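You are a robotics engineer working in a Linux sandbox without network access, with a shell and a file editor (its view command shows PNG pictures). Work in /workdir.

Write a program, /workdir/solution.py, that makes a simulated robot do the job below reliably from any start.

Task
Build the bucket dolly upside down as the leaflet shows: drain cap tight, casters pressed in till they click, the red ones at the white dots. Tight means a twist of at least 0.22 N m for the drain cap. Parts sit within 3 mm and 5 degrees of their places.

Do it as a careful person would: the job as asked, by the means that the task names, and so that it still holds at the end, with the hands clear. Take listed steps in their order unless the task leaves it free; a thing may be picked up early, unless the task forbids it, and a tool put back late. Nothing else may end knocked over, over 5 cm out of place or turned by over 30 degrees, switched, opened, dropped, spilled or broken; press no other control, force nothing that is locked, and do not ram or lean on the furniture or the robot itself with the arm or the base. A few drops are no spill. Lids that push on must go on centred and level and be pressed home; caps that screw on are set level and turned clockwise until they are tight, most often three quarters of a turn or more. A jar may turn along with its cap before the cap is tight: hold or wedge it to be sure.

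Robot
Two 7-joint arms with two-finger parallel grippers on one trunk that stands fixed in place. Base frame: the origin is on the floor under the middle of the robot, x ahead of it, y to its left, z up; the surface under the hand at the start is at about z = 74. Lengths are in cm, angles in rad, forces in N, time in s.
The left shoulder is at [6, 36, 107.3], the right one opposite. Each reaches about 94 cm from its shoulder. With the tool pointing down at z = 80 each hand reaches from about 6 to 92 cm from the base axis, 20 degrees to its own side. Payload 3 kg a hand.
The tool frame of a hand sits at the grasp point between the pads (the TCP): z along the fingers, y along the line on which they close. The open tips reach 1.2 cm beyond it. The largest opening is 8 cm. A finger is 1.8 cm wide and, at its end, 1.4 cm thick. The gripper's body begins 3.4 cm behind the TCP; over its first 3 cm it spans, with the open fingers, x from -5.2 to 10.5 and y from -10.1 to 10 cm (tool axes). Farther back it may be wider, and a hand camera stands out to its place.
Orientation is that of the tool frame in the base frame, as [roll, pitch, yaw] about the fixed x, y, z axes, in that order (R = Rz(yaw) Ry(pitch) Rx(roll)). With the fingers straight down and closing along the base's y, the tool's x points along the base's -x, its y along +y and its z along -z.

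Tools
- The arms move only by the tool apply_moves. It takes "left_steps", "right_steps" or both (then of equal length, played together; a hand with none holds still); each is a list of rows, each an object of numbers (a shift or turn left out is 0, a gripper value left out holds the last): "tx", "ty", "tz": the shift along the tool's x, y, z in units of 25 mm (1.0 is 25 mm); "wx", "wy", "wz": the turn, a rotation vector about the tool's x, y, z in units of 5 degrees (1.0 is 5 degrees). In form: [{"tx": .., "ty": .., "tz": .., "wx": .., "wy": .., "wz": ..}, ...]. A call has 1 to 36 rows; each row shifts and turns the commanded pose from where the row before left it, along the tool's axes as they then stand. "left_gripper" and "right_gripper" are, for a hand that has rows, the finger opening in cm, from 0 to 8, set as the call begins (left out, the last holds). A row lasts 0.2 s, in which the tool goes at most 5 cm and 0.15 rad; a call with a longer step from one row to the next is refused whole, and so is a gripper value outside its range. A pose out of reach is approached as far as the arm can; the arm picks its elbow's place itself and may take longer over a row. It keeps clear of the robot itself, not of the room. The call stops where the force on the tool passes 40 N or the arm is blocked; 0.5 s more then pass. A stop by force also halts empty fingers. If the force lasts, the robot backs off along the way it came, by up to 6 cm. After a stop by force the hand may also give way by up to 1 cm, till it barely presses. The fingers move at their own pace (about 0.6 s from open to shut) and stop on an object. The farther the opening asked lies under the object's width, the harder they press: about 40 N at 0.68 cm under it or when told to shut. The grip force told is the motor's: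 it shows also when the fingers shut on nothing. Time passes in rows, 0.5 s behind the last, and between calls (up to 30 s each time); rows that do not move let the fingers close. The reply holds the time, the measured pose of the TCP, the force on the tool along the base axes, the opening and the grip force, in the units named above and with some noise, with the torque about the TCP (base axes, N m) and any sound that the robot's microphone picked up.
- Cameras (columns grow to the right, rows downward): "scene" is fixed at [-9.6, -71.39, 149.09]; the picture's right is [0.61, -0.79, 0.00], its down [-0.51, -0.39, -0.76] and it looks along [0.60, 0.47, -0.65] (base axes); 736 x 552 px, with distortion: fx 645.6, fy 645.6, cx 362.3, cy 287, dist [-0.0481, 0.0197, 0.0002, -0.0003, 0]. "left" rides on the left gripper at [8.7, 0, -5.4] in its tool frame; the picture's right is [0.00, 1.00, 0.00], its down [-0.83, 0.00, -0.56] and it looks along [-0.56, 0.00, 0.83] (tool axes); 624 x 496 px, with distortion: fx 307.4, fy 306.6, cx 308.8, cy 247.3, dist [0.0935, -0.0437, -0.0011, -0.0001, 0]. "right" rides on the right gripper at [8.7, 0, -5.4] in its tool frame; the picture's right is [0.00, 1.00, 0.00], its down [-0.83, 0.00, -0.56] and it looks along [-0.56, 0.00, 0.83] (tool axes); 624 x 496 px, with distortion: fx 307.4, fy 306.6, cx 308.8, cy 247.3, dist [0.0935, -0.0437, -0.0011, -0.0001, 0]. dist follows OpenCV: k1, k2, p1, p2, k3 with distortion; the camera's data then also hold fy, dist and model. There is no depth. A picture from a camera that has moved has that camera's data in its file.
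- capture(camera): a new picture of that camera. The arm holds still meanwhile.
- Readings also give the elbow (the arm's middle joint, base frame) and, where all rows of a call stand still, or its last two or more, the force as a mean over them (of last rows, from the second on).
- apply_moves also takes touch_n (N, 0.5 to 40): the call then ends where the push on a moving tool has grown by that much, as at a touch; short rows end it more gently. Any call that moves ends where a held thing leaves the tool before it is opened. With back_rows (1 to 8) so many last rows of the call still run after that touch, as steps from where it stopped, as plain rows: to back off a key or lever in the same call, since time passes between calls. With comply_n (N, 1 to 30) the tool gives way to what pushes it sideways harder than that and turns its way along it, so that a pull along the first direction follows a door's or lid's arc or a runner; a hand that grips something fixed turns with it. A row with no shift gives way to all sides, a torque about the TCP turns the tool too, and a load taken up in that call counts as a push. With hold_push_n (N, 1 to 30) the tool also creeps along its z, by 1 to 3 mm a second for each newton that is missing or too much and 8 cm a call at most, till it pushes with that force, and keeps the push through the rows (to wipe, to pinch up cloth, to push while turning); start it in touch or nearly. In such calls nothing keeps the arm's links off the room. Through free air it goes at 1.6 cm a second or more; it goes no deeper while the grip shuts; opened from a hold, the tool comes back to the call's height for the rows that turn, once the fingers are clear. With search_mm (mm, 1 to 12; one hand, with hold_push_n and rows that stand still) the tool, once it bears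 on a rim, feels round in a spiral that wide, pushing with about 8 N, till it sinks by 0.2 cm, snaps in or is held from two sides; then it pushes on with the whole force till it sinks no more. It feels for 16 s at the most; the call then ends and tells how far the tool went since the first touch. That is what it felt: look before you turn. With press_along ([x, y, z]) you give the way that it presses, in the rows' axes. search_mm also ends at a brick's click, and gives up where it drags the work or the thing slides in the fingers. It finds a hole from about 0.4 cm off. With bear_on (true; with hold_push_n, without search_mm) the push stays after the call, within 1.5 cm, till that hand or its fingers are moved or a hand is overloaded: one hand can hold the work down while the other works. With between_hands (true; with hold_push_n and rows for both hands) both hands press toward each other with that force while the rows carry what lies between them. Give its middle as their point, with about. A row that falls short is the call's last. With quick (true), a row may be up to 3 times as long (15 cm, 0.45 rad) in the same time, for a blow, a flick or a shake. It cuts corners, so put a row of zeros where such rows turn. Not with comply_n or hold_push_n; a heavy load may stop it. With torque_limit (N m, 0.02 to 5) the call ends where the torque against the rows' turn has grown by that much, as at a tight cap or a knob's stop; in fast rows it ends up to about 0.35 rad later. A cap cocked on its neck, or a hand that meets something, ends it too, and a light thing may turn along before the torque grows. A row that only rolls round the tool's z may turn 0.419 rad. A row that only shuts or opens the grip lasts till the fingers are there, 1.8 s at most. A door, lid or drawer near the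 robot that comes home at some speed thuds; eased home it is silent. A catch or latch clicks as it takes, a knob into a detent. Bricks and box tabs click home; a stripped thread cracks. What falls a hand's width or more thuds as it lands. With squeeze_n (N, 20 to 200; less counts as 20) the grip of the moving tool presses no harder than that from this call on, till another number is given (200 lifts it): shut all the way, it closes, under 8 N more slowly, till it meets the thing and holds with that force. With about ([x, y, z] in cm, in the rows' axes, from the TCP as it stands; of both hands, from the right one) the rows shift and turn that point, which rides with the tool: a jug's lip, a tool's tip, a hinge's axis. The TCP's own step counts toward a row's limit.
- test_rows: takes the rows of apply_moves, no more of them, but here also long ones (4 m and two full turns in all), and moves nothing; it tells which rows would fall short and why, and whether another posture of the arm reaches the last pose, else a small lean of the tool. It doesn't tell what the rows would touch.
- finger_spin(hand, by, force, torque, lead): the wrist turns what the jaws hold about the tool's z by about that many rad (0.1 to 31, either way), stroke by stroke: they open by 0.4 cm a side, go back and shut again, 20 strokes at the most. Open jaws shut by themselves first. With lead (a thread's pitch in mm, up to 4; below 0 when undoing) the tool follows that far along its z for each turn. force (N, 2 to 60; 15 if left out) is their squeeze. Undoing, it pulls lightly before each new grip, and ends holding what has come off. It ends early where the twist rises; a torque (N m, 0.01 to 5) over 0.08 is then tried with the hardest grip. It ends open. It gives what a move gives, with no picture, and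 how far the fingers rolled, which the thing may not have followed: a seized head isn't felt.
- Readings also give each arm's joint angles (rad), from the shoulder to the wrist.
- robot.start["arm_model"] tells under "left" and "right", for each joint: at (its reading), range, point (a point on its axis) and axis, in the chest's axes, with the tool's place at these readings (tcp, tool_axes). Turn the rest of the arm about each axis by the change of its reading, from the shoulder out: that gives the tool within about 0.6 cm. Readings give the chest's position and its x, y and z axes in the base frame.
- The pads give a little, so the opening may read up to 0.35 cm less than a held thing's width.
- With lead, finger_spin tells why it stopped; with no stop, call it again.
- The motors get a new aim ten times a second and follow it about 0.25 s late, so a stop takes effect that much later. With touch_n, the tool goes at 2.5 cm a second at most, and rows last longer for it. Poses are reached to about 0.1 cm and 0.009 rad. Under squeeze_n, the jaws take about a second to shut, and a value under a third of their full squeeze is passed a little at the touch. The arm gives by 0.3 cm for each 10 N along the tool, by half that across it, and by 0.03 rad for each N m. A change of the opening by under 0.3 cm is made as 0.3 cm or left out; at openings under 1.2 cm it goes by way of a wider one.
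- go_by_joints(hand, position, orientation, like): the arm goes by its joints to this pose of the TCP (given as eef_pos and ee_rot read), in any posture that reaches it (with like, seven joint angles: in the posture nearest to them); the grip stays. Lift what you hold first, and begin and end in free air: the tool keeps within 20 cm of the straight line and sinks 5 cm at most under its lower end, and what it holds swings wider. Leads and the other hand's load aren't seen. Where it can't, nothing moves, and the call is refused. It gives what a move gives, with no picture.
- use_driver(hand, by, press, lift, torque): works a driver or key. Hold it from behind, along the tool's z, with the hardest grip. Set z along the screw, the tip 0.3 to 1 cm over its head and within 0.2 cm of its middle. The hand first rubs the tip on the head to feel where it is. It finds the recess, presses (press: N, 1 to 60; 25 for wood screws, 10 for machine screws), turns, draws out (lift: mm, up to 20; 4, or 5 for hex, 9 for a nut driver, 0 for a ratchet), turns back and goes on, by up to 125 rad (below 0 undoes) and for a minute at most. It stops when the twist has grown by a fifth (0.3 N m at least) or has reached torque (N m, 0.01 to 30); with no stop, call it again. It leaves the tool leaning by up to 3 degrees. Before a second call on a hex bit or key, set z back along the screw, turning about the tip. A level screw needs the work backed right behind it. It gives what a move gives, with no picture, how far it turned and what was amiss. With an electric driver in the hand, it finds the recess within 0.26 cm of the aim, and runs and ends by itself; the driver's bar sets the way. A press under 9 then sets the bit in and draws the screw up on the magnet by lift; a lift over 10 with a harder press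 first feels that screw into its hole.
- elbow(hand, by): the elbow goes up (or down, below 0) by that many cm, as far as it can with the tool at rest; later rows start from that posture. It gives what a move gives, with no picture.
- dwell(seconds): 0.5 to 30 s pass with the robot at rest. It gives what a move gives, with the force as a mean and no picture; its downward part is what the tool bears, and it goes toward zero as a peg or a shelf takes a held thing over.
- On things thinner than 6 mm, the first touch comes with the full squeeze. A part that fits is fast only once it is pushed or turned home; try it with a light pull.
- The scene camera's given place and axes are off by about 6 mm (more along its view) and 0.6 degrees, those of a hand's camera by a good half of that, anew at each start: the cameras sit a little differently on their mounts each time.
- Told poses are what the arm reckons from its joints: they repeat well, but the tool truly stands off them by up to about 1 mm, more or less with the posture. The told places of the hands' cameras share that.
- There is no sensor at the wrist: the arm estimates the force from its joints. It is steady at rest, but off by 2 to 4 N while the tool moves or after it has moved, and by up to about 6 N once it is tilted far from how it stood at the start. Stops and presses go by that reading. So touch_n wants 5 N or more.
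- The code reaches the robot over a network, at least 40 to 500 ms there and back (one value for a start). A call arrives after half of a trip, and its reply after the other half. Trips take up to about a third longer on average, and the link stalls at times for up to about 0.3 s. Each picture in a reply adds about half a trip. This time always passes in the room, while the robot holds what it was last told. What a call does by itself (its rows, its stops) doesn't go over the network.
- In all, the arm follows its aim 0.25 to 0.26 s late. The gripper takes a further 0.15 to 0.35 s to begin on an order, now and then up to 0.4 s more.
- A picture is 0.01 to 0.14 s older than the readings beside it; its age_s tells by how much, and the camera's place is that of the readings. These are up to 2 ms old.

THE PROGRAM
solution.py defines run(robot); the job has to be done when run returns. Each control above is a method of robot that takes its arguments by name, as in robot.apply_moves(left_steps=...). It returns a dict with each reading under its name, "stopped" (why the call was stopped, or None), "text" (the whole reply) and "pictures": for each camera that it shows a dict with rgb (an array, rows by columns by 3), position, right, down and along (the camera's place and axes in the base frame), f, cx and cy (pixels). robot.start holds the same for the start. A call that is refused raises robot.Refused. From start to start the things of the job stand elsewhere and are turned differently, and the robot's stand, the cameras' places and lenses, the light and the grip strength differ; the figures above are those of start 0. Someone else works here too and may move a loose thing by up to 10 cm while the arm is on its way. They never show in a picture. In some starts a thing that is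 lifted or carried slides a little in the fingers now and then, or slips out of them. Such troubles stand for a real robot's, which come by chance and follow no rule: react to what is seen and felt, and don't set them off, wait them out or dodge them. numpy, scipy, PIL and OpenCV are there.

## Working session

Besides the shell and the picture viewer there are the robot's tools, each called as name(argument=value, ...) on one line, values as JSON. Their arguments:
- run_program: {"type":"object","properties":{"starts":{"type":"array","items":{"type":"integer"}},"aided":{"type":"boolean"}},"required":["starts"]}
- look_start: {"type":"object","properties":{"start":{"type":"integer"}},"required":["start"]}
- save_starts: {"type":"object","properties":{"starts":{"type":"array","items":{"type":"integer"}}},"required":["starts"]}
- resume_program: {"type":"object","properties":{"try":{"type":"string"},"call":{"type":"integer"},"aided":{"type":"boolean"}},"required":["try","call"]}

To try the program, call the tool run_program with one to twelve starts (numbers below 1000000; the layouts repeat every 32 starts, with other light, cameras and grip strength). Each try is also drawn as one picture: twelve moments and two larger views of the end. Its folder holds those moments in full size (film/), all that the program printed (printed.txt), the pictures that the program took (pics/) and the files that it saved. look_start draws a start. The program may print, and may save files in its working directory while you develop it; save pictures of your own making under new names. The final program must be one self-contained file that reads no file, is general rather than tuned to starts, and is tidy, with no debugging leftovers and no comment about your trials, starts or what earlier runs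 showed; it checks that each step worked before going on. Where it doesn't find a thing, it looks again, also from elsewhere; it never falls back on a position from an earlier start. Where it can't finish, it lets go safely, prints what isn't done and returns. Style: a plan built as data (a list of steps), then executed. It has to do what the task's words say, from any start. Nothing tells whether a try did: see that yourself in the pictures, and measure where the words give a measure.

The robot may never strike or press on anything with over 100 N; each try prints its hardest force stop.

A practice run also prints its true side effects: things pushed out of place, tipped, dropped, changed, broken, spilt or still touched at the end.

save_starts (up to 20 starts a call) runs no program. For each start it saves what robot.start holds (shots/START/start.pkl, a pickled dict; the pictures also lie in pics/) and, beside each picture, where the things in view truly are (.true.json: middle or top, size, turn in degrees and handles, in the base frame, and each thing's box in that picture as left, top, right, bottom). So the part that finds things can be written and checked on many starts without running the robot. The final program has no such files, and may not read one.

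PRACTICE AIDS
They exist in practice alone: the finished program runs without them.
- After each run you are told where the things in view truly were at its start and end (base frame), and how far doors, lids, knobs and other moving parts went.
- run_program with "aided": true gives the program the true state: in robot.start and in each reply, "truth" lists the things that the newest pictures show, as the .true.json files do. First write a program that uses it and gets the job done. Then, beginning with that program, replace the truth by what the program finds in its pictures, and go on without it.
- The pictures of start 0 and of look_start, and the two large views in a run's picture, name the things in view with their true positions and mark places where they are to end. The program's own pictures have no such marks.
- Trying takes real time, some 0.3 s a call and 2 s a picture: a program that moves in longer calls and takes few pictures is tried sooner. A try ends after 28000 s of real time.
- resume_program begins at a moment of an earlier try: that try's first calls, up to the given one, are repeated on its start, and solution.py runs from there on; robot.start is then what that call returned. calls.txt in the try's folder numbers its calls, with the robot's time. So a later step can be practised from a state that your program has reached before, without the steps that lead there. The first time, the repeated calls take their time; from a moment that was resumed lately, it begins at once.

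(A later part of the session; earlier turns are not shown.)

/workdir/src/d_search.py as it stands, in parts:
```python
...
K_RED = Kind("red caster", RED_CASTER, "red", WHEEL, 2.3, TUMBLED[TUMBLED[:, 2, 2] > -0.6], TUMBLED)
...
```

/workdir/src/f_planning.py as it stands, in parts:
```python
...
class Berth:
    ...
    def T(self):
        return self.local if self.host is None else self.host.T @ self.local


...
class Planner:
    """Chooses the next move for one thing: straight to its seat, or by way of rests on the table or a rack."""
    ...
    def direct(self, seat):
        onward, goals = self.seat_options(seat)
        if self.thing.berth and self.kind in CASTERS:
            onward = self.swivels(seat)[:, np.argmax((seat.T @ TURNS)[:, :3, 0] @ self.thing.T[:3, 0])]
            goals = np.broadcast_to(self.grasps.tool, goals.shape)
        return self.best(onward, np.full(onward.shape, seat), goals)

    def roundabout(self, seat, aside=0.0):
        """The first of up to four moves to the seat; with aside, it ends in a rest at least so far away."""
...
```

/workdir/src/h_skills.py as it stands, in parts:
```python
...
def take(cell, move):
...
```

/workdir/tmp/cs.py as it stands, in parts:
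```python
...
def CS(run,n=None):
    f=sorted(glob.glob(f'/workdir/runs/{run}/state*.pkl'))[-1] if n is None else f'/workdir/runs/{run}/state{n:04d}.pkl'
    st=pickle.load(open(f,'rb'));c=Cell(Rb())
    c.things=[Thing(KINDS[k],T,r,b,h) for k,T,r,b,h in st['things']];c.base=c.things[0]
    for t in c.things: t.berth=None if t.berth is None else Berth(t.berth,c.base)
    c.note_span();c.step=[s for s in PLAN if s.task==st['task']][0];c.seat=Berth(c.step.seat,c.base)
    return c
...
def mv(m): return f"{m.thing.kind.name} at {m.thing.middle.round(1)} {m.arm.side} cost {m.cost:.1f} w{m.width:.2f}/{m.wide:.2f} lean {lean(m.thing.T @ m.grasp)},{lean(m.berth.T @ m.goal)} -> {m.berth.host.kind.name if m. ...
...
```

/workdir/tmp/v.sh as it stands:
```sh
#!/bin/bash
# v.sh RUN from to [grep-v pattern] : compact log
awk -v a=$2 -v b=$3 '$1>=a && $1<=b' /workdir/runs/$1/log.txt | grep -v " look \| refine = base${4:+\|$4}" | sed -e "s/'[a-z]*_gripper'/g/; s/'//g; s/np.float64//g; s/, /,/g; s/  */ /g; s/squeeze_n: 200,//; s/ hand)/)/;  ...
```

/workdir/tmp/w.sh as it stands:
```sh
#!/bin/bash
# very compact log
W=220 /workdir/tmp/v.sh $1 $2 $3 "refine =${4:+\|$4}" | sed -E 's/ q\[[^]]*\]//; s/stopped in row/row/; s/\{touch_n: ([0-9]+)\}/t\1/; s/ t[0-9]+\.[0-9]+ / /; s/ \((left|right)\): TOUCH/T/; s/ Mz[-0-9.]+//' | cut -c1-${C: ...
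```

```bash
cd /workdir && cat src/g_cell.py src/e_robot.py
```

```text
# ------------------------------------------------------------------ the work place

TABLE = 74.0
STOCK = {K_BUMPER: 5, K_GASKET: 1, K_CAP: 1, K_RED: 2, K_SLEEVE: 5, K_STRAINER: 1, K_GREY: 3}  # the plainest first
SIGHT = pose(CAMERA, turn(-CAMERA_LEAN * Y) @ turn(np.pi / 2 * Z))  # the camera in the tool's frame
STATIONS = {"left": ((42, 45), (66, 42), (66, 12), (42, 15)), "right": ((42, -20), (66, -20), (66, -52), (42, -52))}
SURVEY_HEIGHT = 37
PARKED, ALOFT = np.array([56, 60, 110]), np.array([55, 32, 114])
PLAIN_JOINTS = [0, 0.25, 0, 1.75, 0, 1.15, 0]
FAR = 12  # a way across that is longer than this is gone well over the table
ELBOW_ROOM = 52  # the table reaches well beyond this to each side of the base
CONFIRMED = 0.36  # the least rating of a thing seen from close by


def despun(kind, T, before):
    """A pose of a round thing, turned about its axis to lie nearest to an earlier one."""
    return pose(T[:3, 3], aligning(before[:3, 2], T[:3, 2]) @ before[:3, :3]) if kind in ROUND else T


def displacement(kind, a, b):
    return float(np.linalg.norm(apply(a, kind.model.points) - apply(b, kind.model.points), axis=1).max())


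def plumbed(tool):
    """A tool pose without its lean, if that is so much that the camera would see little of the table."""
    return tool if tool[2, 2] < -0.92 else pose(tool[:3, 3], aligning(tool[:3, 2], -Z) @ tool[:3, :3])


def surroundings(point, reach):
    return [(max(low, middle - reach), min(high, middle + reach)) for middle, (low, high) in zip(point, AREA)]


class Cell:
    """The robot, what it knows of the table, and how it gets about and looks."""

    def __init__(self, robot):
        self.robot, self.readings, self.table = robot, robot.start, TABLE
        self.arms = [Arm(self, "left"), Arm(self, "right")]
        self.things, self.base = [], None
        self.lost = []  # things as they were last seen
        self.surveys = self.clicks = 0
        self.span = None  # the spans of x and y that are known to be table

    def call(self, name, **arguments):
        try:
            self.readings = {**self.readings, **getattr(self.robot, name)(**arguments)}
        except self.robot.Refused as refusal:
            raise Mishap(f"{name} was refused: {refusal}")
        self.clicks += any(sound in self.readings["text"].partition("heard")[2] for sound in ("snap", "click"))
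        return self.readings

    @property
    def loose(self):
        return [thing for thing in self.things if thing.kind in STOCK and not thing.home]

    def others(self, thing):
        return [other for other in self.things if other is not thing]

    def missing(self, kind):
        there = self.things + [arm.load for arm in self.arms if arm.load]
        return STOCK.get(kind, 1) - sum(thing.kind is kind for thing in there)

    def note_span(self):
        front = min(thing.points[:, 0].min() for thing in self.things if thing.kind in FLOORS)
        across = np.r_[[thing.middle[1] for thing in self.things], self.base.middle[1] + np.array([-ELBOW_ROOM, ELBOW_ROOM])]
        self.span = (max(front + 1.5, 42), 85), (across.min(), across.max())

    def exposure(self, point):
        """A cost for setting a thing down near the table's front or its sides."""
        (front, _), (right, left) = self.span
        return 0.25 * max(0, 9 - min(point[0] - front, point[1] - right, left - point[1]))

    def free_spots(self, relief, away, apart):
        """Well spread places on the bare table, the handiest on each side."""
        spots = lattice(self.span, 2.5, self.table).reshape(-1, 3)
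        disc = np.vstack([around(24) * radius for radius in (0, 1.5, 3, 4)])
        bare = relief.lifts(np.array([pose(spot) for spot in spots]), disc)[:, 3] < 0.01
        kept = []
        for spot in sorted(spots[bare & (np.linalg.norm(spots - away, axis=1) > apart)], key=lambda s: abs(s[1]) + 0.3 * s[0] + 4 * self.exposure(s)):
            if sum(other[1] * spot[1] > 0 for other in kept) < 5 and all(np.linalg.norm(spot - other) > 9 for other in kept):
                kept.append(spot)
        return kept

    # -------------------------------------------------------------- getting about

    def clearance(self, arm, tools, opening, floor=0.0):
        """How far these tool poses have to rise for the hand and its load to be well clear, and over a floor."""
        relief = Relief(self.things, self.table)
        parts = [BODY, LINKS, TIPS] + ([apply(arm.inside, arm.load.kind.model.points)] if arm.load else [])
        lifts = np.max([relief.lifts(tools, points, opening)[:, 3] for points in parts], 0) + 1.2
        lowest = (tools[:, 2, :3] @ np.vstack([points[:, :3] for points in parts]).T).min(1) + tools[:, 2, 3]
        return np.maximum(lifts, self.table + floor - lowest)

    def overpass(self, arm, goal, opening, floor):
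        """The way to a pose, lifted over all that is under it; a load is kept low, so that it could not fall far."""
        way = np.array([arm.tool] + arm.sweep(arm.tool, goal, 2.0))
        along = np.linalg.norm((way - way[0])[:, :2, 3], axis=1)
        slopes = (np.abs(along[:, None] - along) - 4).clip(0) if arm.load else np.zeros((len(way), 1))
        needs = (way[:, 2, 3] + self.clearance(arm, way, opening, floor) - slopes).max(1)
        levels = np.minimum(np.maximum.accumulate(needs), np.maximum.accumulate(needs[::-1])[::-1])
        return raised(way, (levels - way[:, 2, 3]).clip(0))

    def travel(self, arm, goal, opening=None):
        """Goes up, across and down to a pose, no higher than is needed; the other arm makes way."""
        for other in self.arms:
            if other is not arm:
                self.park(other)
        self.go(arm, goal, opening)

    def park(self, arm):
        goal = pose(PARKED * (1, arm.sign, 1), DOWN)
        if arm.miss(goal) > 3:
            self.go(arm, goal)

    def unwind(self, arm):
        """Brings an arm back into its plain posture, high over its own side of the table."""
        aloft = ALOFT * (1, arm.sign, 1)
        arm.move(raised(arm.tool, max(0, self.table + 18 - arm.tool[2, 3])))
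        inward = (aloft - arm.tool[:3, 3]) * (1, 1, 0)
        arm.move(shifted(arm.tool, unit(inward) * min(20, np.linalg.norm(inward)) + (aloft[2] - arm.tool[2, 3]) * Z))
        self.call("go_by_joints", hand=arm.side, position=aloft.tolist(), orientation=[np.pi, 0, np.pi], like=PLAIN_JOINTS)

    def go(self, arm, goal, opening=None):
        for attempt in range(3):
            if attempt == 2 or arm.wound and (attempt or np.linalg.norm((goal - arm.tool)[:2, 3]) > FAR):
                self.unwind(arm)
            far = np.linalg.norm((goal - arm.tool)[:2, 3]) > FAR
            first, *way, last = self.overpass(arm, goal, max(arm.opening, opening or 0), far * (5.0 if arm.load else 7.0))
            rise, descent = [first, first] if arm.miss(first) else [], [last, goal] if last[2, 3] > goal[2, 3] else []
            stopped = arm.move(*rise, *(way if arm.load else way[1::2]), last, *descent, goal, opening=opening)
            if stopped:
                raise Mishap(f"the {arm.side} hand was stopped on its way: {stopped}")
            there = arm.miss(goal) < 0.8 and np.linalg.norm(arm.tool[:3, :3] - goal[:3, :3]) < 0.08
            if there and not (far and arm.wound and attempt == 0):
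                return
        arm.failures.append((goal, np.inf))
        raise Mishap(f"the {arm.side} hand does not reach {goal[:3, 3].round()}")

    # -------------------------------------------------------------- looking

    def outlooks(self, arm, tools, points, subject, opening):
        """Tool poses raised clear of everything, and how well the camera would show the points from each."""
        tools = raised(tools, self.clearance(arm, tools, opening).clip(0))
        cameras = tools @ SIGHT
        eyes = np.repeat(cameras[:, None, :3, 3], len(points), 1)
        p = (points - eyes) @ cameras[:, :3, :3]
        shown = (np.abs(p[..., 0]) < 0.9 * p[..., 2]) & (np.abs(p[..., 1]) < 0.7 * p[..., 2])
        in_hand = [(finger_model(opening, 0.3), pose())] + ([(arm.load.kind.model, arm.inside)] if arm.load else [])
        for model, T in in_hand:
            shown &= ~model.hides(apply(inverse(T) @ SIGHT, p.reshape(-1, 3)), apply(inverse(T), CAMERA)).reshape(shown.shape)
        for model, T in screens(self.others(subject), points.mean(0)):
            flat = apply(inverse(T), np.tile(points, (len(tools), 1)))
            shown &= ~model.hides(flat, apply(inverse(T), eyes.reshape(-1, 3))).reshape(shown.shape)
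        sights = eyes[:, 0] - points.mean(0)
        merits = (shown.mean(1) + 0.05) ** 2 * unit(sights)[:, 2].clip(0, 0.8) * 16 / np.linalg.norm(sights, axis=1).clip(16)
        merits *= unit(p.mean(1))[:, 2].clip(0, 0.95)
        return tools, merits / (1 + arm.strain(tools) + arm.charges(tools))

    def peer(self, arm, tool, points, subject=None, opening=None, count=1):
        """Views of some points from close over a tool pose, with the hand turned as it is there."""
        fingers = arm.opening if opening is None else opening
        offsets = np.array([side + height * Z for side in np.vstack([0 * Z, 4 * around(8), 8 * around(8)]) for height in (6, 10)])
        tools, merits = self.outlooks(arm, np.array([shifted(tool, offset) for offset in offsets]), points, subject, fingers)
        merits, views = merits * (1 - 0.012 * np.linalg.norm(offsets[:, :2], axis=1)), []
        for _ in range(count):
            chosen = tools[merits.argmax()]
            self.travel(arm, chosen, opening)
            views.append(arm.look())
            merits = merits * (0.1 + np.linalg.norm((tools - chosen)[:, :3, 3] @ tool[:3, :2] * (0.3, 1), axis=1).clip(0, 10))
        return views

    def circle(self, point, distance, count, subject=None, arms=None, size=2.0):
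        """Views of a place from several sides, with the arm that has the best of them."""
        turns = np.concatenate([spins(12) @ turn(lean * Y) @ DOWN for lean in (0.25, 0, -0.3)])
        tools = np.array([pose(point - R @ apply(SIGHT, distance * Z), R) for R in turns])
        points, choices = point + np.vstack([0 * Z, size * around(8)]), []
        for arm in arms or [arm for arm in self.arms if arm.load] or self.arms:
            raised_tools, merits = self.outlooks(arm, tools, points, subject, arm.opening if arm.load else 8)
            picks, worth = [], 0
            for _ in range(count):
                picks.append(raised_tools[merits.argmax()])
                worth += merits.max()
                merits = merits * np.linalg.norm(turns[:, :2, 1] - picks[-1][:2, 1], axis=1).clip(0, 1.5)
            choices.append((worth * (1.15 if arm.miss(pose(point)) < 35 else 1), arm, picks))
        _, arm, picks = max(choices, key=lambda choice: choice[0])
        picks.sort(key=lambda T: arm.posture(T)[2])
        if abs(arm.posture(picks[0])[2] - arm.posture(arm.tool)[2]) > abs(arm.posture(picks[-1])[2] - arm.posture(arm.tool)[2]):
            picks.reverse()
        return self.views_from(arm, picks)

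    def views_from(self, arm, tools):
        """A view from each tool pose, or from as near to it as the arm reaches."""
        views = []
        for tool in tools:
            tries = np.array([shifted(tool, back * unit((arm.shoulder - tool[:3, 3]) * (1, 1, 0))) for back in range(0, 16, 3)])
            for reached in tries[arm.strain(tries) < 2.5][:1]:
                self.travel(arm, reached, None if arm.load else 8)
                views.append(arm.look())
        return views

    def survey(self):
        """Views of the whole table, from other places each time."""
        shift, yaw = (((0, 0), 0), ((4, 7), 0.6), ((4, -7), -0.6))[self.surveys % 3]
        self.surveys += 1
        R = turn(yaw * Z) @ turn(0.25 * Y) @ DOWN
        return [view for arm in self.arms for view in self.views_from(arm, [
            pose(np.r_[np.add(station, shift), self.table + SURVEY_HEIGHT] - R @ CAMERA, R) for station in STATIONS[arm.side]])]

    # -------------------------------------------------------------- keeping track of things

    def find_floor(self, kind, views):
        """The base or a rack, wherever it is; None if these views do not show it."""
        known = [thing for thing in self.things if thing.kind is not kind and not thing.berth]
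        others, found = [thing.solid for thing in known], []
        for spot in colour_spots(kind, views, [self.table + kind.anchor[2]], [t for t in known if t.kind in FLOORS], 1 + 2 * (kind is not K_BASE)):
            T = search(kind, spot, views, [self.table], kind.usual, others).T
            if kind is K_BASE:
                poses = [min((T @ pose(R=R) for R in spins(5)), key=lambda T: greenness(apply(T, DOTS), views))]
            else:
                poses = [T @ pose(shift * X, R) for shift in (-5, 0, 5) for R in spins(2)]
            poses = [fit(kind.model, raised(T, self.table - T[2, 3]), views, SEATED, (5, 3, 2), others) for T in poses]
            found += [rated(kind, T, views, others, 4 * (kind is K_BASE)) for T in poses]
        return max((thing for thing in found if thing.rating > DOUBTFUL), key=lambda thing: thing.rating, default=None)

    def find_leaflet(self, views):
        """The leaflet behind the base; as its panels repeat, the best fit is also tried shifted by whole panels."""
        area = ((self.base.T[0, 3] + 22, self.base.T[0, 3] + 46), (-30, 30))
        views = [view for view in views if abs(view.eye[1]) < 50]
        poses = shape_spots(K_LEAFLET, views, K_LEAFLET.usual, lambda p: np.full(len(p), self.table), 5, area, 1.3)
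        for _ in range(3):
            fits = [rated(K_LEAFLET, fit(LEAFLET, T, views, SEATED, (8, 5, 3, 2)), views) for T in poses]
            found = max(fits, key=lambda thing: thing.rating, default=Thing(K_LEAFLET, pose(), 0))
            poses = [found.T @ pose(shift * Y) for shift in (0, 0.9, -0.9, 10.2, -10.2, 20.4, -20.4)]
        return found if found.rating > DOUBTFUL else None

    def refit(self, floor, views):
        """Follows the base or a rack, which may have been pushed along, with all that is set into it."""
        others = [thing.solid for thing in self.things if thing is not floor and thing.kind is not K_LEAFLET]
        others = [(model, T) for model, T in others if np.linalg.norm((T - floor.T)[:2, 3]) < 28]
        others += [(arm.load.kind.model, arm.held) for arm in self.arms if arm.load]
        T = raised(floor.T, self.table - floor.T[2, 3])
        found = rated(floor.kind, fit(floor.kind.model, T, views, SEATED, (10, 6, 4, 3, 2, 1.5), others), views, others)
        if found.rating < SURE:
            found = refine(floor.kind, T, views, (0.8, 0.8, 0.01, 1e-4, 1e-4, 0.1), others)
        if found.rating < CONFIRMED:
            found = self.find_floor(floor.kind, self.circle(floor.middle, 36, 4, floor, size=12))
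        if not found:
            raise Mishap(f"the {floor.kind.name} is not to be seen")
        floor.T = found.T
        for thing in self.things:
            if thing.berth:
                thing.T = thing.berth.T

    def locate(self, thing, views):
        """Follows a loose thing in close views; tells whether it is still about where it was."""
        kind, others = thing.kind, screens(self.others(thing), thing.middle)
        level = thing.berth and kind not in RINGS or kind not in CASTERS and thing.T[2, 2] > 0.99
        spread = (0.4, 0.4, 0.1, 1e-4, 1e-4, 0.2) if level else (0.35, 0.35, 0.25, 0.08, 0.08, 0.12)
        found = refine(kind, thing.T, views, spread, others)
        if not thing.berth:
            found = rested(found, views, self.others(thing), self.table)
        if found.rating < CONFIRMED:
            self.lose(thing)
            return False
        thing.T, thing.rating = despun(kind, found.T, thing.T), found.rating
        if thing.berth:
            thing.berth = Berth(inverse(self.base.T) @ thing.T, self.base)
        return True

    def lose(self, thing):
        self.things = self.others(thing)
        self.lost.append(thing)

    def examine(self, thing):
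        """A doubtful find as it turns out from close by, or None."""
        kind = thing.kind
        self.things.append(thing)
        try:
            views = self.circle(thing.middle, 20, 3, thing)
        finally:
            self.things.remove(thing)
        if not views:
            return None
        spot = apply(thing.T, kind.anchor)
        fits = [rested(refine(kind, thing.T, views, NEARBY, screens(self.things, spot)), views, self.things, self.table),
                *fits_at(kind, spot, views, self.things, self.table, kind.upset),
                *(fit_in_hole(kind, hole, views, self.things) for hole in holes(kind, self.things)
                  if np.linalg.norm(hole[:2, 3] - spot[:2]) < 3)]
        found = max(fits, key=lambda found: found.rating)
        return found if found.rating > CONFIRMED and not any(found.clashes(other) for other in self.things) else None

    def take_stock(self, kind, views, upset, area=AREA):
        """Adds the things of a kind that these views show and that are still missing."""
        if self.missing(kind):
            for thing in find_all(kind, views, self.things, self.table, self.missing(kind) + 2, upset, area):
                if self.missing(kind) and not any(thing.clashes(other) for other in self.things):
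                    thing = thing if thing.rating > SURE and kind not in CASTERS and not upset else self.examine(thing)
                    self.things += [thing] if thing else []

    def seek(self):
        """Looks for missing things: around where they were last seen, then all over the table."""
        while self.lost:
            thing = self.lost.pop()
            if self.missing(thing.kind):
                place = thing.middle * (1, 1, 0) + self.table * Z
                self.take_stock(thing.kind, self.circle(place, 32, 3, size=8), True, surroundings(place, 17))
        for _ in range(2):
            if any(self.missing(kind) for kind in STOCK):
                views = self.survey()
                for kind in STOCK:
                    self.take_stock(kind, views, False)
                    self.take_stock(kind, views, True)


def greenness(points, views):
    return np.mean(np.concatenate([sample(view.stuff("green"), view.pixels(points[view.shows(points)])) for view in views] + [[1]]))


# ------------------------------------------------------------------ the arms

class Mishap(Exception):
    """Something did not go as planned."""


class Impasse(Mishap):
    """A mishap that another try would not mend."""


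class Arm:
    """One arm with its gripper and camera."""

    def __init__(self, cell, side):
        self.cell, self.side = cell, side
        self.sign = 1 if side == "left" else -1
        self.shoulder = np.array([6, 36 * self.sign, 107.3])
        self.correction, self.offset = pose(), pose()  # how the camera and the fingers stand off their told places
        self.neutral = None
        self.failures = []  # tool poses at which something went wrong, with the cost of trying them again
        self.load = None  # the thing in the hand
        self.taken = self.inside = None  # its pose in the tool's frame, as it was taken and as it is now

    def read(self, name):
        return self.cell.readings[f"{self.side}_{name}"]

    @property
    def told(self):
        return pose(self.read("eef_pos"), Rotation.from_euler("xyz", self.read("ee_rot")).as_matrix())

    @property
    def tool(self):
        return self.told @ self.offset

    @property
    def wound(self):
        """Whether the upper arm has drifted round, toward the ends of its joints."""
        _, pitch, twist = self.read("joint angles")[:3]
        return abs(twist) > 1.5 and abs(pitch) > 0.45

    @property
    def opening(self):
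        return float(self.read("gripper_width"))

    @property
    def force(self):
        return np.array(self.read("ft_force"), float)

    @property
    def torque(self):
        """What holds against a clockwise turn about the vertical."""
        return float(self.read("moment")[2])

    @property
    def held(self):
        """The pose of the load."""
        return self.tool @ self.inside

    def posture(self, T):
        """With the elbow up: the shoulder's distance from the wrist, the wrist's bend, the tool's roll
        and the room to the other arm's column."""
        along, reach = T[..., :3, 2], T[..., :3, 3] - self.shoulder
        forearm = unit(reach * (1, 1, 0))
        for _ in range(4):
            out = unit(forearm - np.sum(forearm * along, -1, keepdims=True) * along)
            wrist = reach - 20.7 * along - 8.8 * out
            stretch = np.linalg.norm(wrist, axis=-1)
            corner = np.arccos(np.clip((stretch ** 2 + 39.27 ** 2 - 32.66 ** 2) / (2 * stretch * 39.27), -1, 1))
            slope = (np.arcsin(wrist[..., 2] / stretch) - corner - 0.211)[..., None]
            forearm = unit(wrist * (1, 1, 0)) * np.cos(slope) + np.sin(slope) * Z
        bend = np.arccos(np.sum(forearm * along, -1)) * np.sign(np.sum(out * unit(reach * (1, 1, 0)), -1) + 2 * out[..., 2] + 0.5)
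        roll = self.sign * np.arctan2(-np.sum(out * T[..., :3, 1], -1), -np.sum(out * T[..., :3, 0], -1))
        column = self.shoulder * (0, -2, 0)
        room = np.min([np.linalg.norm((point - column)[..., :2], axis=-1) for point in (wrist, reach - 20.7 * along)], 0)
        return stretch, bend, np.where(roll > 2.356, roll - 2 * np.pi, roll), room

    def strain(self, tools):
        """A cost for each tool pose that grows toward the ends of the arm's reach."""
        stretch, bend, roll, room = self.posture(tools)
        slack = np.min([(72.1 - stretch) / 3.4, (stretch - 23.5) / 4, (bend - 0.25) / 0.3, (2.9 - bend) / 0.3,
                        (roll + 3.5) / 0.4, (1.93 - roll) / 0.4, (room - 25) / 5], 0)
        costs = 3 * (1 - slack).clip(0) ** 3 + 30 * (stretch - 71.6).clip(0) + 0.002 * stretch + 0.01 * np.abs(roll)
        return np.where(slack > 0, costs, np.inf)

    def charges(self, tools):
        """A cost for each tool pose that is over or near one at which something went wrong."""
        costs = np.zeros(len(tools))
        for failed, charge in self.failures:
            costs[(np.linalg.norm((tools - failed)[:, :3, 3] * (1, 1, 0.4), axis=1) < 2.5)
                  & (np.linalg.norm((tools - failed)[:, :3, :3], axis=(1, 2)) < 0.5)] += charge
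        return costs

    def sweep(self, start, goal, step=4.5):
        """Poses on a straight way from one to another, rolling the way round that the wrist allows."""
        leans = [turn_vector(aligning(-Z, T[:3, 2])) for T in (start, goal)]
        yaws = [turn_vector(turn(-lean) @ T[:3, :3] @ DOWN)[2] for lean, T in zip(leans, (start, goal))]
        rolled = self.sign * (self.posture(goal)[2] - self.posture(start)[2])
        spin = yaws[1] - yaws[0]
        spin -= 2 * np.pi * np.round((spin - rolled) / (2 * np.pi))
        shift = goal[:3, 3] - start[:3, 3]
        count = int(max(1, np.ceil(np.linalg.norm(shift) / step), np.ceil((abs(spin) + np.linalg.norm(leans[1] - leans[0])) / 0.135)))
        return [pose(start[:3, 3] + f * shift, turn(leans[0] + f * (leans[1] - leans[0])) @ turn((yaws[0] + f * spin) * Z) @ DOWN)
                for f in np.arange(1, count + 1) / count]

    def rows(self, path, step):
        """The rows that lead in straight lines through the poses of a path."""
        rows, here = [], self.told
        for goal in np.array(path) @ inverse(self.offset):
            shift, spin = goal[:3, 3] - here[:3, 3], turn_vector(here[:3, :3].T @ goal[:3, :3])
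            count = int(max(1, np.ceil(np.linalg.norm(shift) / step), np.ceil(np.linalg.norm(spin) / min(0.14, 0.1 * step))))
            for i in range(count):
                local = (here[:3, :3] @ turn(spin * i / count)).T @ shift / count
                values = np.r_[local / 2.5, np.degrees(spin / count) / 5]
                rows.append(dict(zip(("tx", "ty", "tz", "wx", "wy", "wz"), map(float, values))))
            here = goal
        return rows

    def play(self, rows, opening=None, **options):
        """Plays rows; tells why they were stopped, if they were."""
        if opening is not None:
            options[f"{self.side}_gripper"] = float(np.clip(opening, 0, 8))
        for i in range(0, len(rows), 36):
            stopped = self.cell.call("apply_moves", **{f"{self.side}_steps": rows[i:i + 36]}, **options)["stopped"]
            if stopped and self.load and "left the tool" in stopped:
                raise Mishap(f"a {self.load.kind.name} slipped out of the fingers")
            if stopped:
                return stopped
        return None

    def move(self, *path, step=4.5, **options):
        return self.play(self.rows(path, step), **options)

    def miss(self, goal):
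        return float(np.linalg.norm(self.tool[:3, 3] - goal[:3, 3]))

    def settle(self, goal, within=0.06):
        """Creeps up on a pose close by."""
        for _ in range(4):
            off = (goal - self.tool)[:3, 3]
            if np.linalg.norm(off * (1, 1, 0.4)) < within:
                break
            self.move(shifted(goal, -0.35 * off), step=1.0)

    def grip(self, opening, squeeze=200):
        self.play([{}], opening, squeeze_n=squeeze)

    def look(self):
        picture = self.cell.call("capture", camera=self.side)["pictures"][self.side]
        view = View(picture, self.side, self.tool, self.opening, self.correction, self.cell.table, self.neutral)
        self.neutral = view.neutral
        return view
```

```bash
cd /workdir && cat tmp/cs.py; cat tmp/ed.py; grep -n "CASTER_UPS\|def attitudes\|def aligning\|def despun" -A4 src/a_geometry.py src/b_models.py src/c_vision.py src/d_search.py | head -80; grep "carry_out: \|MISHAP\|FINAL\|VALUE" runs/034_start34/log.txt | tail -32 | cut -c1-200
```

```text
import sys; sys.path.insert(0,'/workdir/tmp')
from lk import *
np.set_printoptions(precision=2,suppress=True,linewidth=200)
class Rb:
    start={f'{h}_{k}':v for h,s in (('left',1),('right',-1)) for k,v in (('eef_pos',[56,60*s,110]),('ee_rot',[np.pi,0,np.pi]),('gripper_width',8),('joint angles',[0]*7))}
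def CS(run,n=None):
    f=sorted(glob.glob(f'/workdir/runs/{run}/state*.pkl'))[-1] if n is None else f'/workdir/runs/{run}/state{n:04d}.pkl'
    st=pickle.load(open(f,'rb'));c=Cell(Rb())
    c.things=[Thing(KINDS[k],T,r,b,h) for k,T,r,b,h in st['things']];c.base=c.things[0]
    for t in c.things: t.berth=None if t.berth is None else Berth(t.berth,c.base)
    c.note_span();c.step=[s for s in PLAN if s.task==st['task']][0];c.seat=Berth(c.step.seat,c.base)
    return c
lean=lambda T:int(np.degrees(np.arccos(-T[2,2].clip(-1,1))))
def mv(m): return f"{m.thing.kind.name} at {m.thing.middle.round(1)} {m.arm.side} cost {m.cost:.1f} w{m.width:.2f}/{m.wide:.2f} lean {lean(m.thing.T @ m.grasp)},{lean(m.berth.T @ m.goal)} -> {m.berth.host.kind.name if m.berth.host else 'table'} {m.berth.T[:3,3].round(1)}"
def top(c,marks=(),size=700):
    R=Relief(c.things,74.);h=R.grown[150:500,200:900,0]
    im=cv2.applyColorMap(((h-74).clip(0,14)/14*255).astype(np.uint8)[::-1,::-1].copy(),cv2.COLORMAP_TURBO)
    return im
if __name__=='__main__':
    ims=[]
    for r in sys.argv[1:]:
        c=CS(r);print(r,c.step.task,c.seat.T[:3,3],c.span)
        for t in c.loose:
            if t.kind is c.step.kind:
                P=Planner(c,t);print('  ',t.middle,t.T[:3,2],'take',P.take.min(1),'n',np.isfinite(P.take).sum(1),'covered',P.is_covered(),'seat',P.seat_options(c.seat)[0].min(1),'rests',len(P.rests(0)))
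        ims.append(lab(top(c),r))
    cv2.imwrite('/workdir/tmp/a.png',grid(ims,2))
def sub(f,*pairs):
    f=f if '/' in f else [g for g in __import__('glob').glob('/workdir/src/*.py') if g.split('/')[-1].startswith(f)][0]
    s=open(f).read()
    for a,b in zip(pairs[::2],pairs[1::2]):
        assert s.count(a)==1,(s.count(a),a)
        s=s.replace(a,b)
    open(f,'w').write(s)
def redef(f,name,text):
    """replace a top-level def or a method by name"""
    import re
    f=[g for g in __import__('glob').glob('/workdir/src/*.py') if g.split('/')[-1].startswith(f)][0]
    L=open(f).read().split('\n')
    idx=[i for i,l in enumerate(L) if re.match(rf'\s*def {name}\(',l)]
    assert len(idx)==1,(name,idx)
    i=idx[0];ind=len(L[i])-len(L[i].lstrip());j=i+1
    while j<len(L) and (not L[j].strip() or len(L[j])-len(L[j].lstrip())>ind): j+=1
    while not L[j-1].strip(): j-=1
    new=text.strip('\n').split('\n') if text.strip() else []
    if not new:
        while j<len(L) and not L[j].strip(): j+=1
    L[i:j]=new
    open(f,'w').write('\n'.join(L))
src/a_geometry.py:52:def aligning(a, b):
src/a_geometry.py-53-    """The smallest rotation that takes direction a to direction b."""
src/a_geometry.py-54-    axis = np.cross(a, b)
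src/a_geometry.py-55-    if np.linalg.norm(axis) < 1e-6:
src/a_geometry.py-56-        axis = np.cross(a, X if abs(a[0]) < 0.9 else Y)
--
src/d_search.py:19:def attitudes(ups, turns):
src/d_search.py-20-    """Orientations in which each of these directions of a thing points up, turned about the vertical."""
src/d_search.py-21-    return np.concatenate([spins(turns) @ aligning(unit(up), Z) for up in ups])
src/d_search.py-22-
src/d_search.py-23-
--
src/d_search.py:320:CASTER_UPS = unit([Y, -Y, X - 0.13 * Z, -X - 0.18 * Z, -X + 0.62 * Z])
src/d_search.py:321:TUMBLED = np.concatenate([attitudes([Z, *CASTER_UPS], 36), attitudes(sphere(60), 18)])
src/d_search.py-322-TIPPED = np.concatenate([UPRIGHT, attitudes([X + 4 * Z, X + 1.8 * Z, X + Z, X], 16)])
src/d_search.py-323-
src/d_search.py-324-K_BASE = Kind("base", BASE, "green", PLATE * Z, 12, spins(180)[:36])
src/d_search.py-325-K_CASTER_RACK = Kind("caster rack", CASTER_RACK, "wood", 2.8 * Z, 9, spins(72)[:36])
 127  carry_out: ===== drain cap screwed tight  real 435s cpu 99s
 199  carry_out: ===== bumper over socket 1  real 695s cpu 101s
 216  carry_out: ===== bumper over socket 2  real 735s cpu 104s
 243  carry_out: ===== bumper over socket 3  real 775s cpu 107s
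 279  carry_out: ===== bumper over socket 4  real 842s cpu 109s
 310  carry_out: ===== bumper over socket 5  real 883s cpu 113s
 349  carry_out: ===== sleeve into socket 1  real 943s cpu 117s
 364  carry_out: ===== sleeve into socket 2  real 976s cpu 120s
 384  carry_out: ===== sleeve into socket 3  real 1019s cpu 124s
 401  carry_out: ===== sleeve into socket 4  real 1069s cpu 126s
 418  carry_out: ===== sleeve into socket 5  real 1100s cpu 128s
 438  carry_out: ===== red caster into socket 3  real 1148s cpu 132s
 459  carry_out: ===== red caster into socket 4  real 1206s cpu 135s
 480     MISHAP a red caster does not go into its place
 486  carry_out: ===== red caster into socket 4  real 1244s cpu 137s
 490  carry_out: ===== red caster into socket 4  real 1249s cpu 139s
 517  carry_out: ===== red caster into socket 4  real 1290s cpu 147s
 532  carry_out: ===== red caster into socket 4  real 1309s cpu 149s
 546  carry_out: ===== red caster into socket 4  real 1326s cpu 152s
 562  carry_out: ===== red caster into socket 4  real 1346s cpu 154s
 576  carry_out: ===== red caster into socket 4  real 1363s cpu 156s
 590  carry_out: ===== red caster into socket 4  real 1380s cpu 158s
 607  carry_out: ===== red caster into socket 4  real 1402s cpu 159s
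 621  carry_out: ===== red caster into socket 4  real 1421s cpu 162s
 635  carry_out: ===== red caster into socket 4  real 1441s cpu 164s
 650  carry_out: ===== red caster into socket 4  real 1462s cpu 166s
 664  carry_out: ===== red caster into socket 4  real 1482s cpu 169s
 679  carry_out: ===== red caster into socket 4  real 1503s cpu 171s
 693  carry_out: ===== red caster into socket 4  real 1525s cpu 174s
 711  carry_out: ===== red caster into socket 4  real 1550s cpu 176s
 726  carry_out: ===== red caster into socket 4  real 1571s cpu 179s
 742  FINAL bum78.2 sle79.5 bum78.2 sle79.5 bum78.2 sle79.5 bum78.2 sle79.5 bum78.2 sle79.5 str79.2 gas77.8 cas75.5/180 cas78.8/-90 cas76.8/-60 cas83.1/-89 baseyaw 1.4
```

```bash
cd /workdir && cat > tmp/t1.py <<'E'
from cs import *
for n in (459,490,517,532,546,607):
    c=CS('034_start34',n)
    for t in c.loose:
        if t.kind is K_RED:
            P=Planner(c,t)
            print(n,t.middle,'up',t.T[2,:3],'yaw',t.T[:3,2],'take exact',P.take[:,P.grasps.exact].min(1),'rough',P.take[:,~P.grasps.exact].min(1))
            print('   direct',mv(P.direct(c.seat)))
            m=P.roundabout(c.seat)
            print('   round',mv(m), m.berth.T[2,:3], m.berth.T[:3,2])
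            t0=t.T; t.T=m.berth.T
            P=Planner(c,t); print('   then direct',mv(P.direct(c.seat))); m=P.roundabout(c.seat); print('   then round',mv(m))
            t.T=t0
E
cd tmp && OMP_NUM_THREADS=1 python3 t1.py; cd ..; C=170 tmp/w.sh 034_start34 459 548
```

```text
459 [51.12 13.88 76.84] up [-0.98 -0.01 -0.2 ] yaw [-0.97 -0.14 -0.2 ] take exact [inf inf] rough [3.08 3.14]
   direct red caster at [51.1 13.9 76.8] left cost inf w3.00/4.30 lean 11,89 -> base [ 51.9 -13.9  78.5]
   round red caster at [51.1 13.9 76.8] right cost 34.4 w1.00/2.30 lean 18,19 -> table [ 60.  -35.6  79.1] [-0.98  0.   -0.18] [-0.   -0.98 -0.18]
   then direct red caster at [ 60.  -39.7  76.8] left cost inf w3.00/4.30 lean 10,89 -> base [ 51.9 -13.9  78.5]
   then round red caster at [ 60.  -39.7  76.8] right cost 25.2 w3.00/4.30 lean 10,10 -> table [ 84.6 -33.7  79.1]
517 [82.46 36.94 76.83] up [-0.98  0.01 -0.2 ] yaw [-0.49  0.85 -0.2 ] take exact [0.69  inf] rough [1.9 inf]
   direct red caster at [82.5 36.9 76.8] left cost inf w3.00/4.30 lean 11,89 -> base [ 51.9 -13.9  78.5]
   round red caster at [82.5 36.9 76.8] left cost inf w3.00/4.30 lean 11,89 -> base [ 51.9 -13.9  78.5] [-0. -0.  1.] [ 0. -0.  1.]
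   then direct red caster at [ 51.9 -15.4  83. ] right cost 0.4 w3.00/4.30 lean 0,0 -> base [ 51.9 -13.9  78.5]
   then round red caster at [ 51.9 -15.4  83. ] right cost 0.4 w3.00/4.30 lean 0,0 -> base [ 51.9 -13.9  78.5]
532 [82.58 36.88 76.84] up [-0.98  0.02 -0.2 ] yaw [-0.49  0.85 -0.2 ] take exact [0.7 inf] rough [1.9 inf]
   direct red caster at [82.6 36.9 76.8] left cost inf w3.00/4.30 lean 11,89 -> base [ 51.9 -13.9  78.5]
   round red caster at [82.6 36.9 76.8] left cost inf w3.00/4.30 lean 11,89 -> base [ 51.9 -13.9  78.5] [-0. -0.  1.] [ 0. -0.  1.]
   then direct red caster at [ 51.9 -15.4  83. ] right cost 0.4 w3.00/4.30 lean 0,0 -> base [ 51.9 -13.9  78.5]
   then round red caster at [ 51.9 -15.4  83. ] right cost 0.4 w3.00/4.30 lean 0,0 -> base [ 51.9 -13.9  78.5]
546 [82.56 36.9  76.84] up [-0.98  0.02 -0.2 ] yaw [-0.48  0.85 -0.2 ] take exact [0.69  inf] rough [1.9 inf]
   direct red caster at [82.6 36.9 76.8] left cost inf w3.00/4.30 lean 11,89 -> base [ 51.9 -13.9  78.5]
   round red caster at [82.6 36.9 76.8] left cost inf w3.00/4.30 lean 11,89 -> base [ 51.9 -13.9  78.5] [-0. -0.  1.] [ 0. -0.  1.]
   then direct red caster at [ 51.9 -15.4  83. ] right cost 0.4 w3.00/4.30 lean 0,0 -> base [ 51.9 -13.9  78.5]
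   then round red caster at [ 51.9 -15.4  83. ] right cost 0.4 w3.00/4.30 lean 0,0 -> base [ 51.9 -13.9  78.5]
607 [82.5  37.06 76.83] up [-0.98  0.02 -0.2 ] yaw [-0.48  0.85 -0.2 ] take exact [0.7 inf] rough [1.89  inf]
   direct red caster at [82.5 37.1 76.8] left cost inf w3.00/4.30 lean 11,89 -> base [ 51.9 -13.9  78.5]
   round red caster at [82.5 37.1 76.8] left cost inf w3.00/4.30 lean 11,89 -> base [ 51.9 -13.9  78.5] [-0. -0.  1.] [ 0. -0.  1.]
   then direct red caster at [ 51.9 -15.4  83. ] right cost 0.4 w3.00/4.30 lean 0,0 -> base [ 51.9 -13.9  78.5]
   then round red caster at [ 51.9 -15.4  83. ] right cost 0.4 w3.00/4.30 lean 0,0 -> base [ 51.9 -13.9  78.5]
 459 . l5 p[51.53,1.39,88.85] F[0.4,-1.4,-1.9] w6.3 
 459 carry_out: ===== red caster into socket 4 real 1206s cpu 135s
 459 sighted: red caster at [51.1 13.9 76.8] left cost 25.2 w1.00/2.30 lean 18,19 -> table [82.5 32.9 79.1]
 460 . l9 {g: 2.3} p[54.47,14.38,86.43] F[-0.9,-0.4,0.6] w2.3 
 462 . l4 {g: 2.3} p[54.48,22.41,86.41] F[-1.2,-0.8,0.3] w2.3 
 463 locate = True red caster r0.62 [55.06,14.49,79.39] up[-0.96,-0.14,-0.23] yaw9.6 TRUTH d[-0.08,-0.09,0.07] tilt102 yaw8.0
 463 sighted = True
 463 take: 
 464 . l6 {g: 2.3} p[54.37,14.48,81.97] F[0.6,-0.5,1.4] w2.3 
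 465 . l5 t8 p[54.4,14.48,80.51] F[0.6,-1.3,0.2] w2.3 
 466 . l1 {g: 0.0} p[54.41,14.48,80.51] F[0.7,-1.5,0.3] w0.85 
 466 set_down: 
 466 enter: 
 467 . l8 t20 p[54.36,14.45,83.52] F[-0.2,-1.3,-1.9] w0.88 
 467 aim = [82.53,33.5,80.33] up[0.0,0.34,-0.94] yaw90.0 HELD 
 468 . l23 p[82.66,33.47,83.42] F[1.1,0.6,0.1] w0.9 
 469 . l1 p[82.66,33.47,83.62] F[1.7,0.2,-0.1] w0.9 
 470 . l27 t7 p[82.74,33.33,83.18] F[1.2,1.6,2.2] w0.9 row 7T 
 471 . l24 t7 p[82.71,33.37,83.15] F[0.1,0.6,0.7] w0.9 row 6T 
 472 . l5 p[82.65,33.44,85.62] F[1.4,-0.6,-1.3] w0.9 
 472 aim = [82.53,33.5,80.33] up[0.0,0.34,-0.94] yaw90.0 HELD 
 473 . l2 p[82.59,33.46,83.63] F[0.3,1.7,0.3] w0.9 
 474 . l27 t7 p[82.71,33.43,83.14] F[1.5,-0.3,1.0] w0.9 row 8T 
 475 . l24 t7 p[82.68,33.36,83.07] F[1.5,-0.9,1.6] w0.9 row 5T 
 476 . l5 p[82.61,33.46,85.55] F[0.3,-2.1,-3.3] w0.9 
 476 aim = [82.53,33.5,80.33] up[0.0,0.34,-0.94] yaw90.0 HELD 
 477 . l2 p[82.64,33.47,83.69] F[0.7,-0.3,-1.5] w0.9 
 478 . l27 t7 p[82.66,33.43,83.1] F[-0.4,-0.8,-0.2] w0.9 row 7T 
 479 . l23 t7 p[82.67,33.39,83.04] F[-0.5,-1.0,0.1] w0.9 row 6T 
 480 . l5 p[82.59,33.5,85.57] F[-0.4,-0.5,-0.5] w0.9 
 480 MISHAP a red caster does not go into its place
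 481 . r0 {seconds: 1.5} p[56.11,-59.92,110.14] F[-1.2,1.6,-1.0] w8.0 
 481 put_away: 
 482 . l9 p[82.62,36.91,83.72] F[-0.3,-0.7,-0.1] w0.9 
 483 . l23 t7 p[82.54,36.78,83.1] F[-0.6,0.0,1.5] w0.9 row 7T 
 484 . l20 t7 p[82.58,36.79,83.07] F[-1.2,0.5,0.6] w0.9 row 4T 
 485 . l1 {g: 2.2} p[82.57,36.88,83.05] F[-1.2,0.4,1.0] w2.2 
 486 . l5 p[82.53,36.83,86.54] F[-0.3,-0.3,-0.8] w2.2 
 486 carry_out: ===== red caster into socket 4 real 1244s cpu 137s
 486 sighted: red caster at [85. 39.3 79.6] left cost 17.2 w2.92/4.22 lean 4,4 -> table [84.6 33.4 79.1]
 487 . l3 {g: 4.22} p[84.68,38.89,87.19] F[0.3,-1.4,0.2] w4.2 
 489 . l3 {g: 4.22} p[79.04,44.52,87.12] F[1.2,-1.8,0.1] w4.2 
 490 locate = False red caster r0.62 [82.09,36.44,81.92] up[0.7,0.69,-0.18] yaw-136.4 TRUTH d[3.99,2.42,2.79] tilt102 yaw-137.0
 490 sighted = False
 490 carry_out: ===== red caster into socket 4 real 1249s cpu 139s
 490 seek: [(red caster,1)]
 491 . l9 {g: 8.0} p[88.72,39.26,96.65] F[0.8,-0.3,0.8] w8.0 
 493 . l27 {g: 8.0} p[75.82,39.36,95.04] F[1.1,-0.9,1.7] w8.0 
 495 . l9 {g: 8.0} p[80.29,31.5,94.99] F[-0.1,-1.5,1.1] w8.0 
 496 find_all = red caster [81. 37. 77.]r0.50
 496 examine: red caster r0.50 [77.98,34.03,79.2] up[0.71,0.67,-0.19] yaw-136.4 TRUTH d[-0.06,-0.09,0.02] tilt102 yaw-137.0
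 497 . l7 {g: 8.0} p[80.88,37.18,88.22] F[0.9,-1.8,0.3] w8.0 
 499 . l15 {g: 8.0} p[78.52,36.82,87.98] F[0.7,0.6,-0.5] w8.0 
 501 . l19 {g: 8.0} p[80.85,36.46,88.17] F[0.2,0.6,-0.1] w8.0 
 502 examine = red caster r0.52 [77.95,34.05,79.2] up[0.72,0.67,-0.19] yaw-137.1 TRUTH d[-0.07,-0.09,0.02] tilt102 yaw-137.0
 502 sighted: red caster at [80.9 36.8 76.8] left cost 17.1 w2.88/4.18 lean 3,4 -> table [84.6 33.4 79.1]
 503 . l5 {g: 4.18} p[81.46,37.33,83.76] F[0.3,-2.5,0.0] w4.2 
 505 . l3 {g: 4.18} p[75.91,43.05,83.81] F[1.9,-1.1,0.2] w4.2 
 506 locate = True red caster r0.59 [77.96,34.07,79.23] up[0.72,0.67,-0.2] yaw-139.0 TRUTH d[-0.09,-0.06,0.03] tilt102 yaw-137.0
 506 sighted = True
 506 take: 
 507 . l6 {g: 4.18} p[81.55,37.26,81.54] F[0.4,-1.3,-0.2] w4.2 
 508 . l13 t8 p[81.57,37.45,77.77] F[0.0,0.2,0.0] w4.2 
 509 . l1 {g: 0.0} p[81.57,37.46,77.8] F[-0.1,0.2,0.1] w2.8 
 509 set_down: 
 509 enter: 
 510 . l8 t20 p[81.5,37.49,80.69] F[-0.9,-0.8,-2.4] w2.75 
 510 aim = [82.02,37.75,77.81] up[-0.04,0.07,-1.0] yaw120.0 HELD 
 511 . l12 p[82.24,37.72,81.24] F[-0.2,-0.8,-0.9] w2.75 
 512 . l1 p[82.12,37.75,81.22] F[0.9,-0.9,-0.2] w2.75 
 513 . l28 t7 p[82.15,37.77,79.34] F[0.4,0.0,1.6] w2.75 row 17T 
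 514 . l1 {g: 4.18} p[82.15,37.77,79.34] F[0.5,-0.1,1.7] w4.15 
 515 . l5 p[82.16,37.78,82.82] F[0.7,-1.1,-0.7] w4.15 
 516 . l2 p[82.13,37.59,83.75] F[-0.4,-0.6,1.7] w4.15 
 517 locate = True red caster r0.50 [84.51,33.45,79.23] up[-0.49,0.85,-0.2] yaw-62.8 TRUTH d[-0.14,-0.06,0.03] tilt102 yaw-60.0
 517 carry_out: ===== red caster into socket 4 real 1290s cpu 147s
 517 sighted: red caster at [82.5 36.9 76.8] left cost 16.1 w3.00/4.30 lean 11,10 -> table [84.6 33.4 79.1]
 518 . l4 {g: 4.3} p[81.61,34.66,86.68] F[1.5,-0.7,-0.8] w4.15 
 520 . l3 {g: 4.3} p[85.5,38.59,86.59] F[-0.5,-1.1,-1.0] w4.15 
 521 locate = True red caster r0.58 [84.54,33.45,79.24] up[-0.49,0.85,-0.2] yaw-62.3 TRUTH d[-0.08,-0.04,0.04] tilt102 yaw-60.0
 521 sighted = True
 521 take: 
 522 . l5 {g: 4.3} p[81.77,38.65,81.2] F[-0.2,-0.4,0.2] w4.15 
 523 . l16 t8 p[81.72,38.75,76.69] F[0.0,-0.7,-0.4] w4.15 
 524 . l1 p[81.7,38.61,76.65] F[0.1,-0.6,0.0] w4.15 
 525 . l1 {g: 0.0} p[81.69,38.62,76.64] F[-0.1,-0.6,0.0] w2.8 
 525 set_down: 
 525 enter: 
 526 . l8 t20 p[81.74,38.57,79.69] F[-0.4,-1.3,-1.9] w2.8 
 526 aim = [81.58,38.62,76.68] up[0.09,-0.15,-0.98] yaw120.0 HELD 
 527 . l2 p[81.65,38.64,80.01] F[0.2,-0.8,-0.1] w2.8 
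 528 . l27 t7 p[81.81,38.53,76.76] F[0.0,-0.6,2.3] w2.8 row 26T 
 529 . l1 {g: 4.3} p[81.73,38.56,76.75] F[0.6,-0.4,1.3] w4.3 
 530 . l5 p[81.71,38.53,80.22] F[0.3,1.2,-0.6] w4.3 
 531 . l5 p[81.65,34.57,86.7] F[0.3,-0.9,-0.6] w4.3 
 532 locate = True red caster r0.55 [84.61,33.38,79.25] up[-0.49,0.85,-0.2] yaw-65.3 TRUTH d[-0.02,-0.12,0.04] tilt102 yaw-60.0
 532 carry_out: ===== red caster into socket 4 real 1309s cpu 149s
 532 sighted: red caster at [82.6 36.9 76.8] left cost 16.1 w3.00/4.30 lean 11,10 -> table [84.6 33.4 79.1]
 533 . l2 {g: 4.3} p[81.8,34.61,86.66] F[-0.9,-1.3,-0.5] w4.3 
 535 . l3 {g: 4.3} p[85.68,38.61,86.59] F[-0.5,-1.3,0.8] w4.3 
 536 locate = True red caster r0.58 [84.61,33.42,79.28] up[-0.49,0.85,-0.21] yaw-57.1 TRUTH d[0.01,-0.09,0.04] tilt102 yaw-60.0
 536 sighted = True
 536 take: 
 537 . l5 {g: 4.3} p[81.74,38.52,81.15] F[0.1,-1.8,0.7] w4.3 
 538 . l15 t8 p[81.68,38.66,76.71] F[1.4,-1.1,2.0] w4.3 
 539 . l1 {g: 0.0} p[81.68,38.66,76.7] F[1.6,-1.2,2.0] w2.8 
 539 set_down: 
 539 enter: 
 540 . l8 t20 p[81.66,38.59,79.75] F[1.8,-1.5,-3.3] w2.8 
 540 aim = [81.51,38.74,76.76] up[0.09,-0.15,-0.98] yaw120.0 HELD 
 541 . l2 p[81.61,38.76,80.04] F[-0.1,-2.5,-1.7] w2.8 
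 542 . l27 t7 p[81.74,38.67,76.79] F[-0.6,-1.1,0.9] w2.8 row 27T 
 543 . l1 {g: 4.3} p[81.65,38.68,76.8] F[0.3,-1.2,0.3] w4.3 
 544 . l5 p[81.65,38.68,80.26] F[1.0,-1.2,0.0] w4.3 
 545 . l5 p[81.69,34.62,86.67] F[-1.3,-0.7,-0.2] w4.3 
 546 locate = True red caster r0.55 [84.56,33.39,79.24] up[-0.48,0.85,-0.2] yaw-65.1 TRUTH d[-0.04,-0.1,0.04] tilt102 yaw-60.0
 546 carry_out: ===== red caster into socket 4 real 1326s cpu 152s
 546 sighted: red caster at [82.6 36.9 76.8] left cost 16.1 w3.00/4.30 lean 11,10 -> table [84.6 33.4 79.1]
 547 . l2 {g: 4.3} p[81.71,34.65,86.68] F[-1.2,-1.2,-1.3] w4.3 
```

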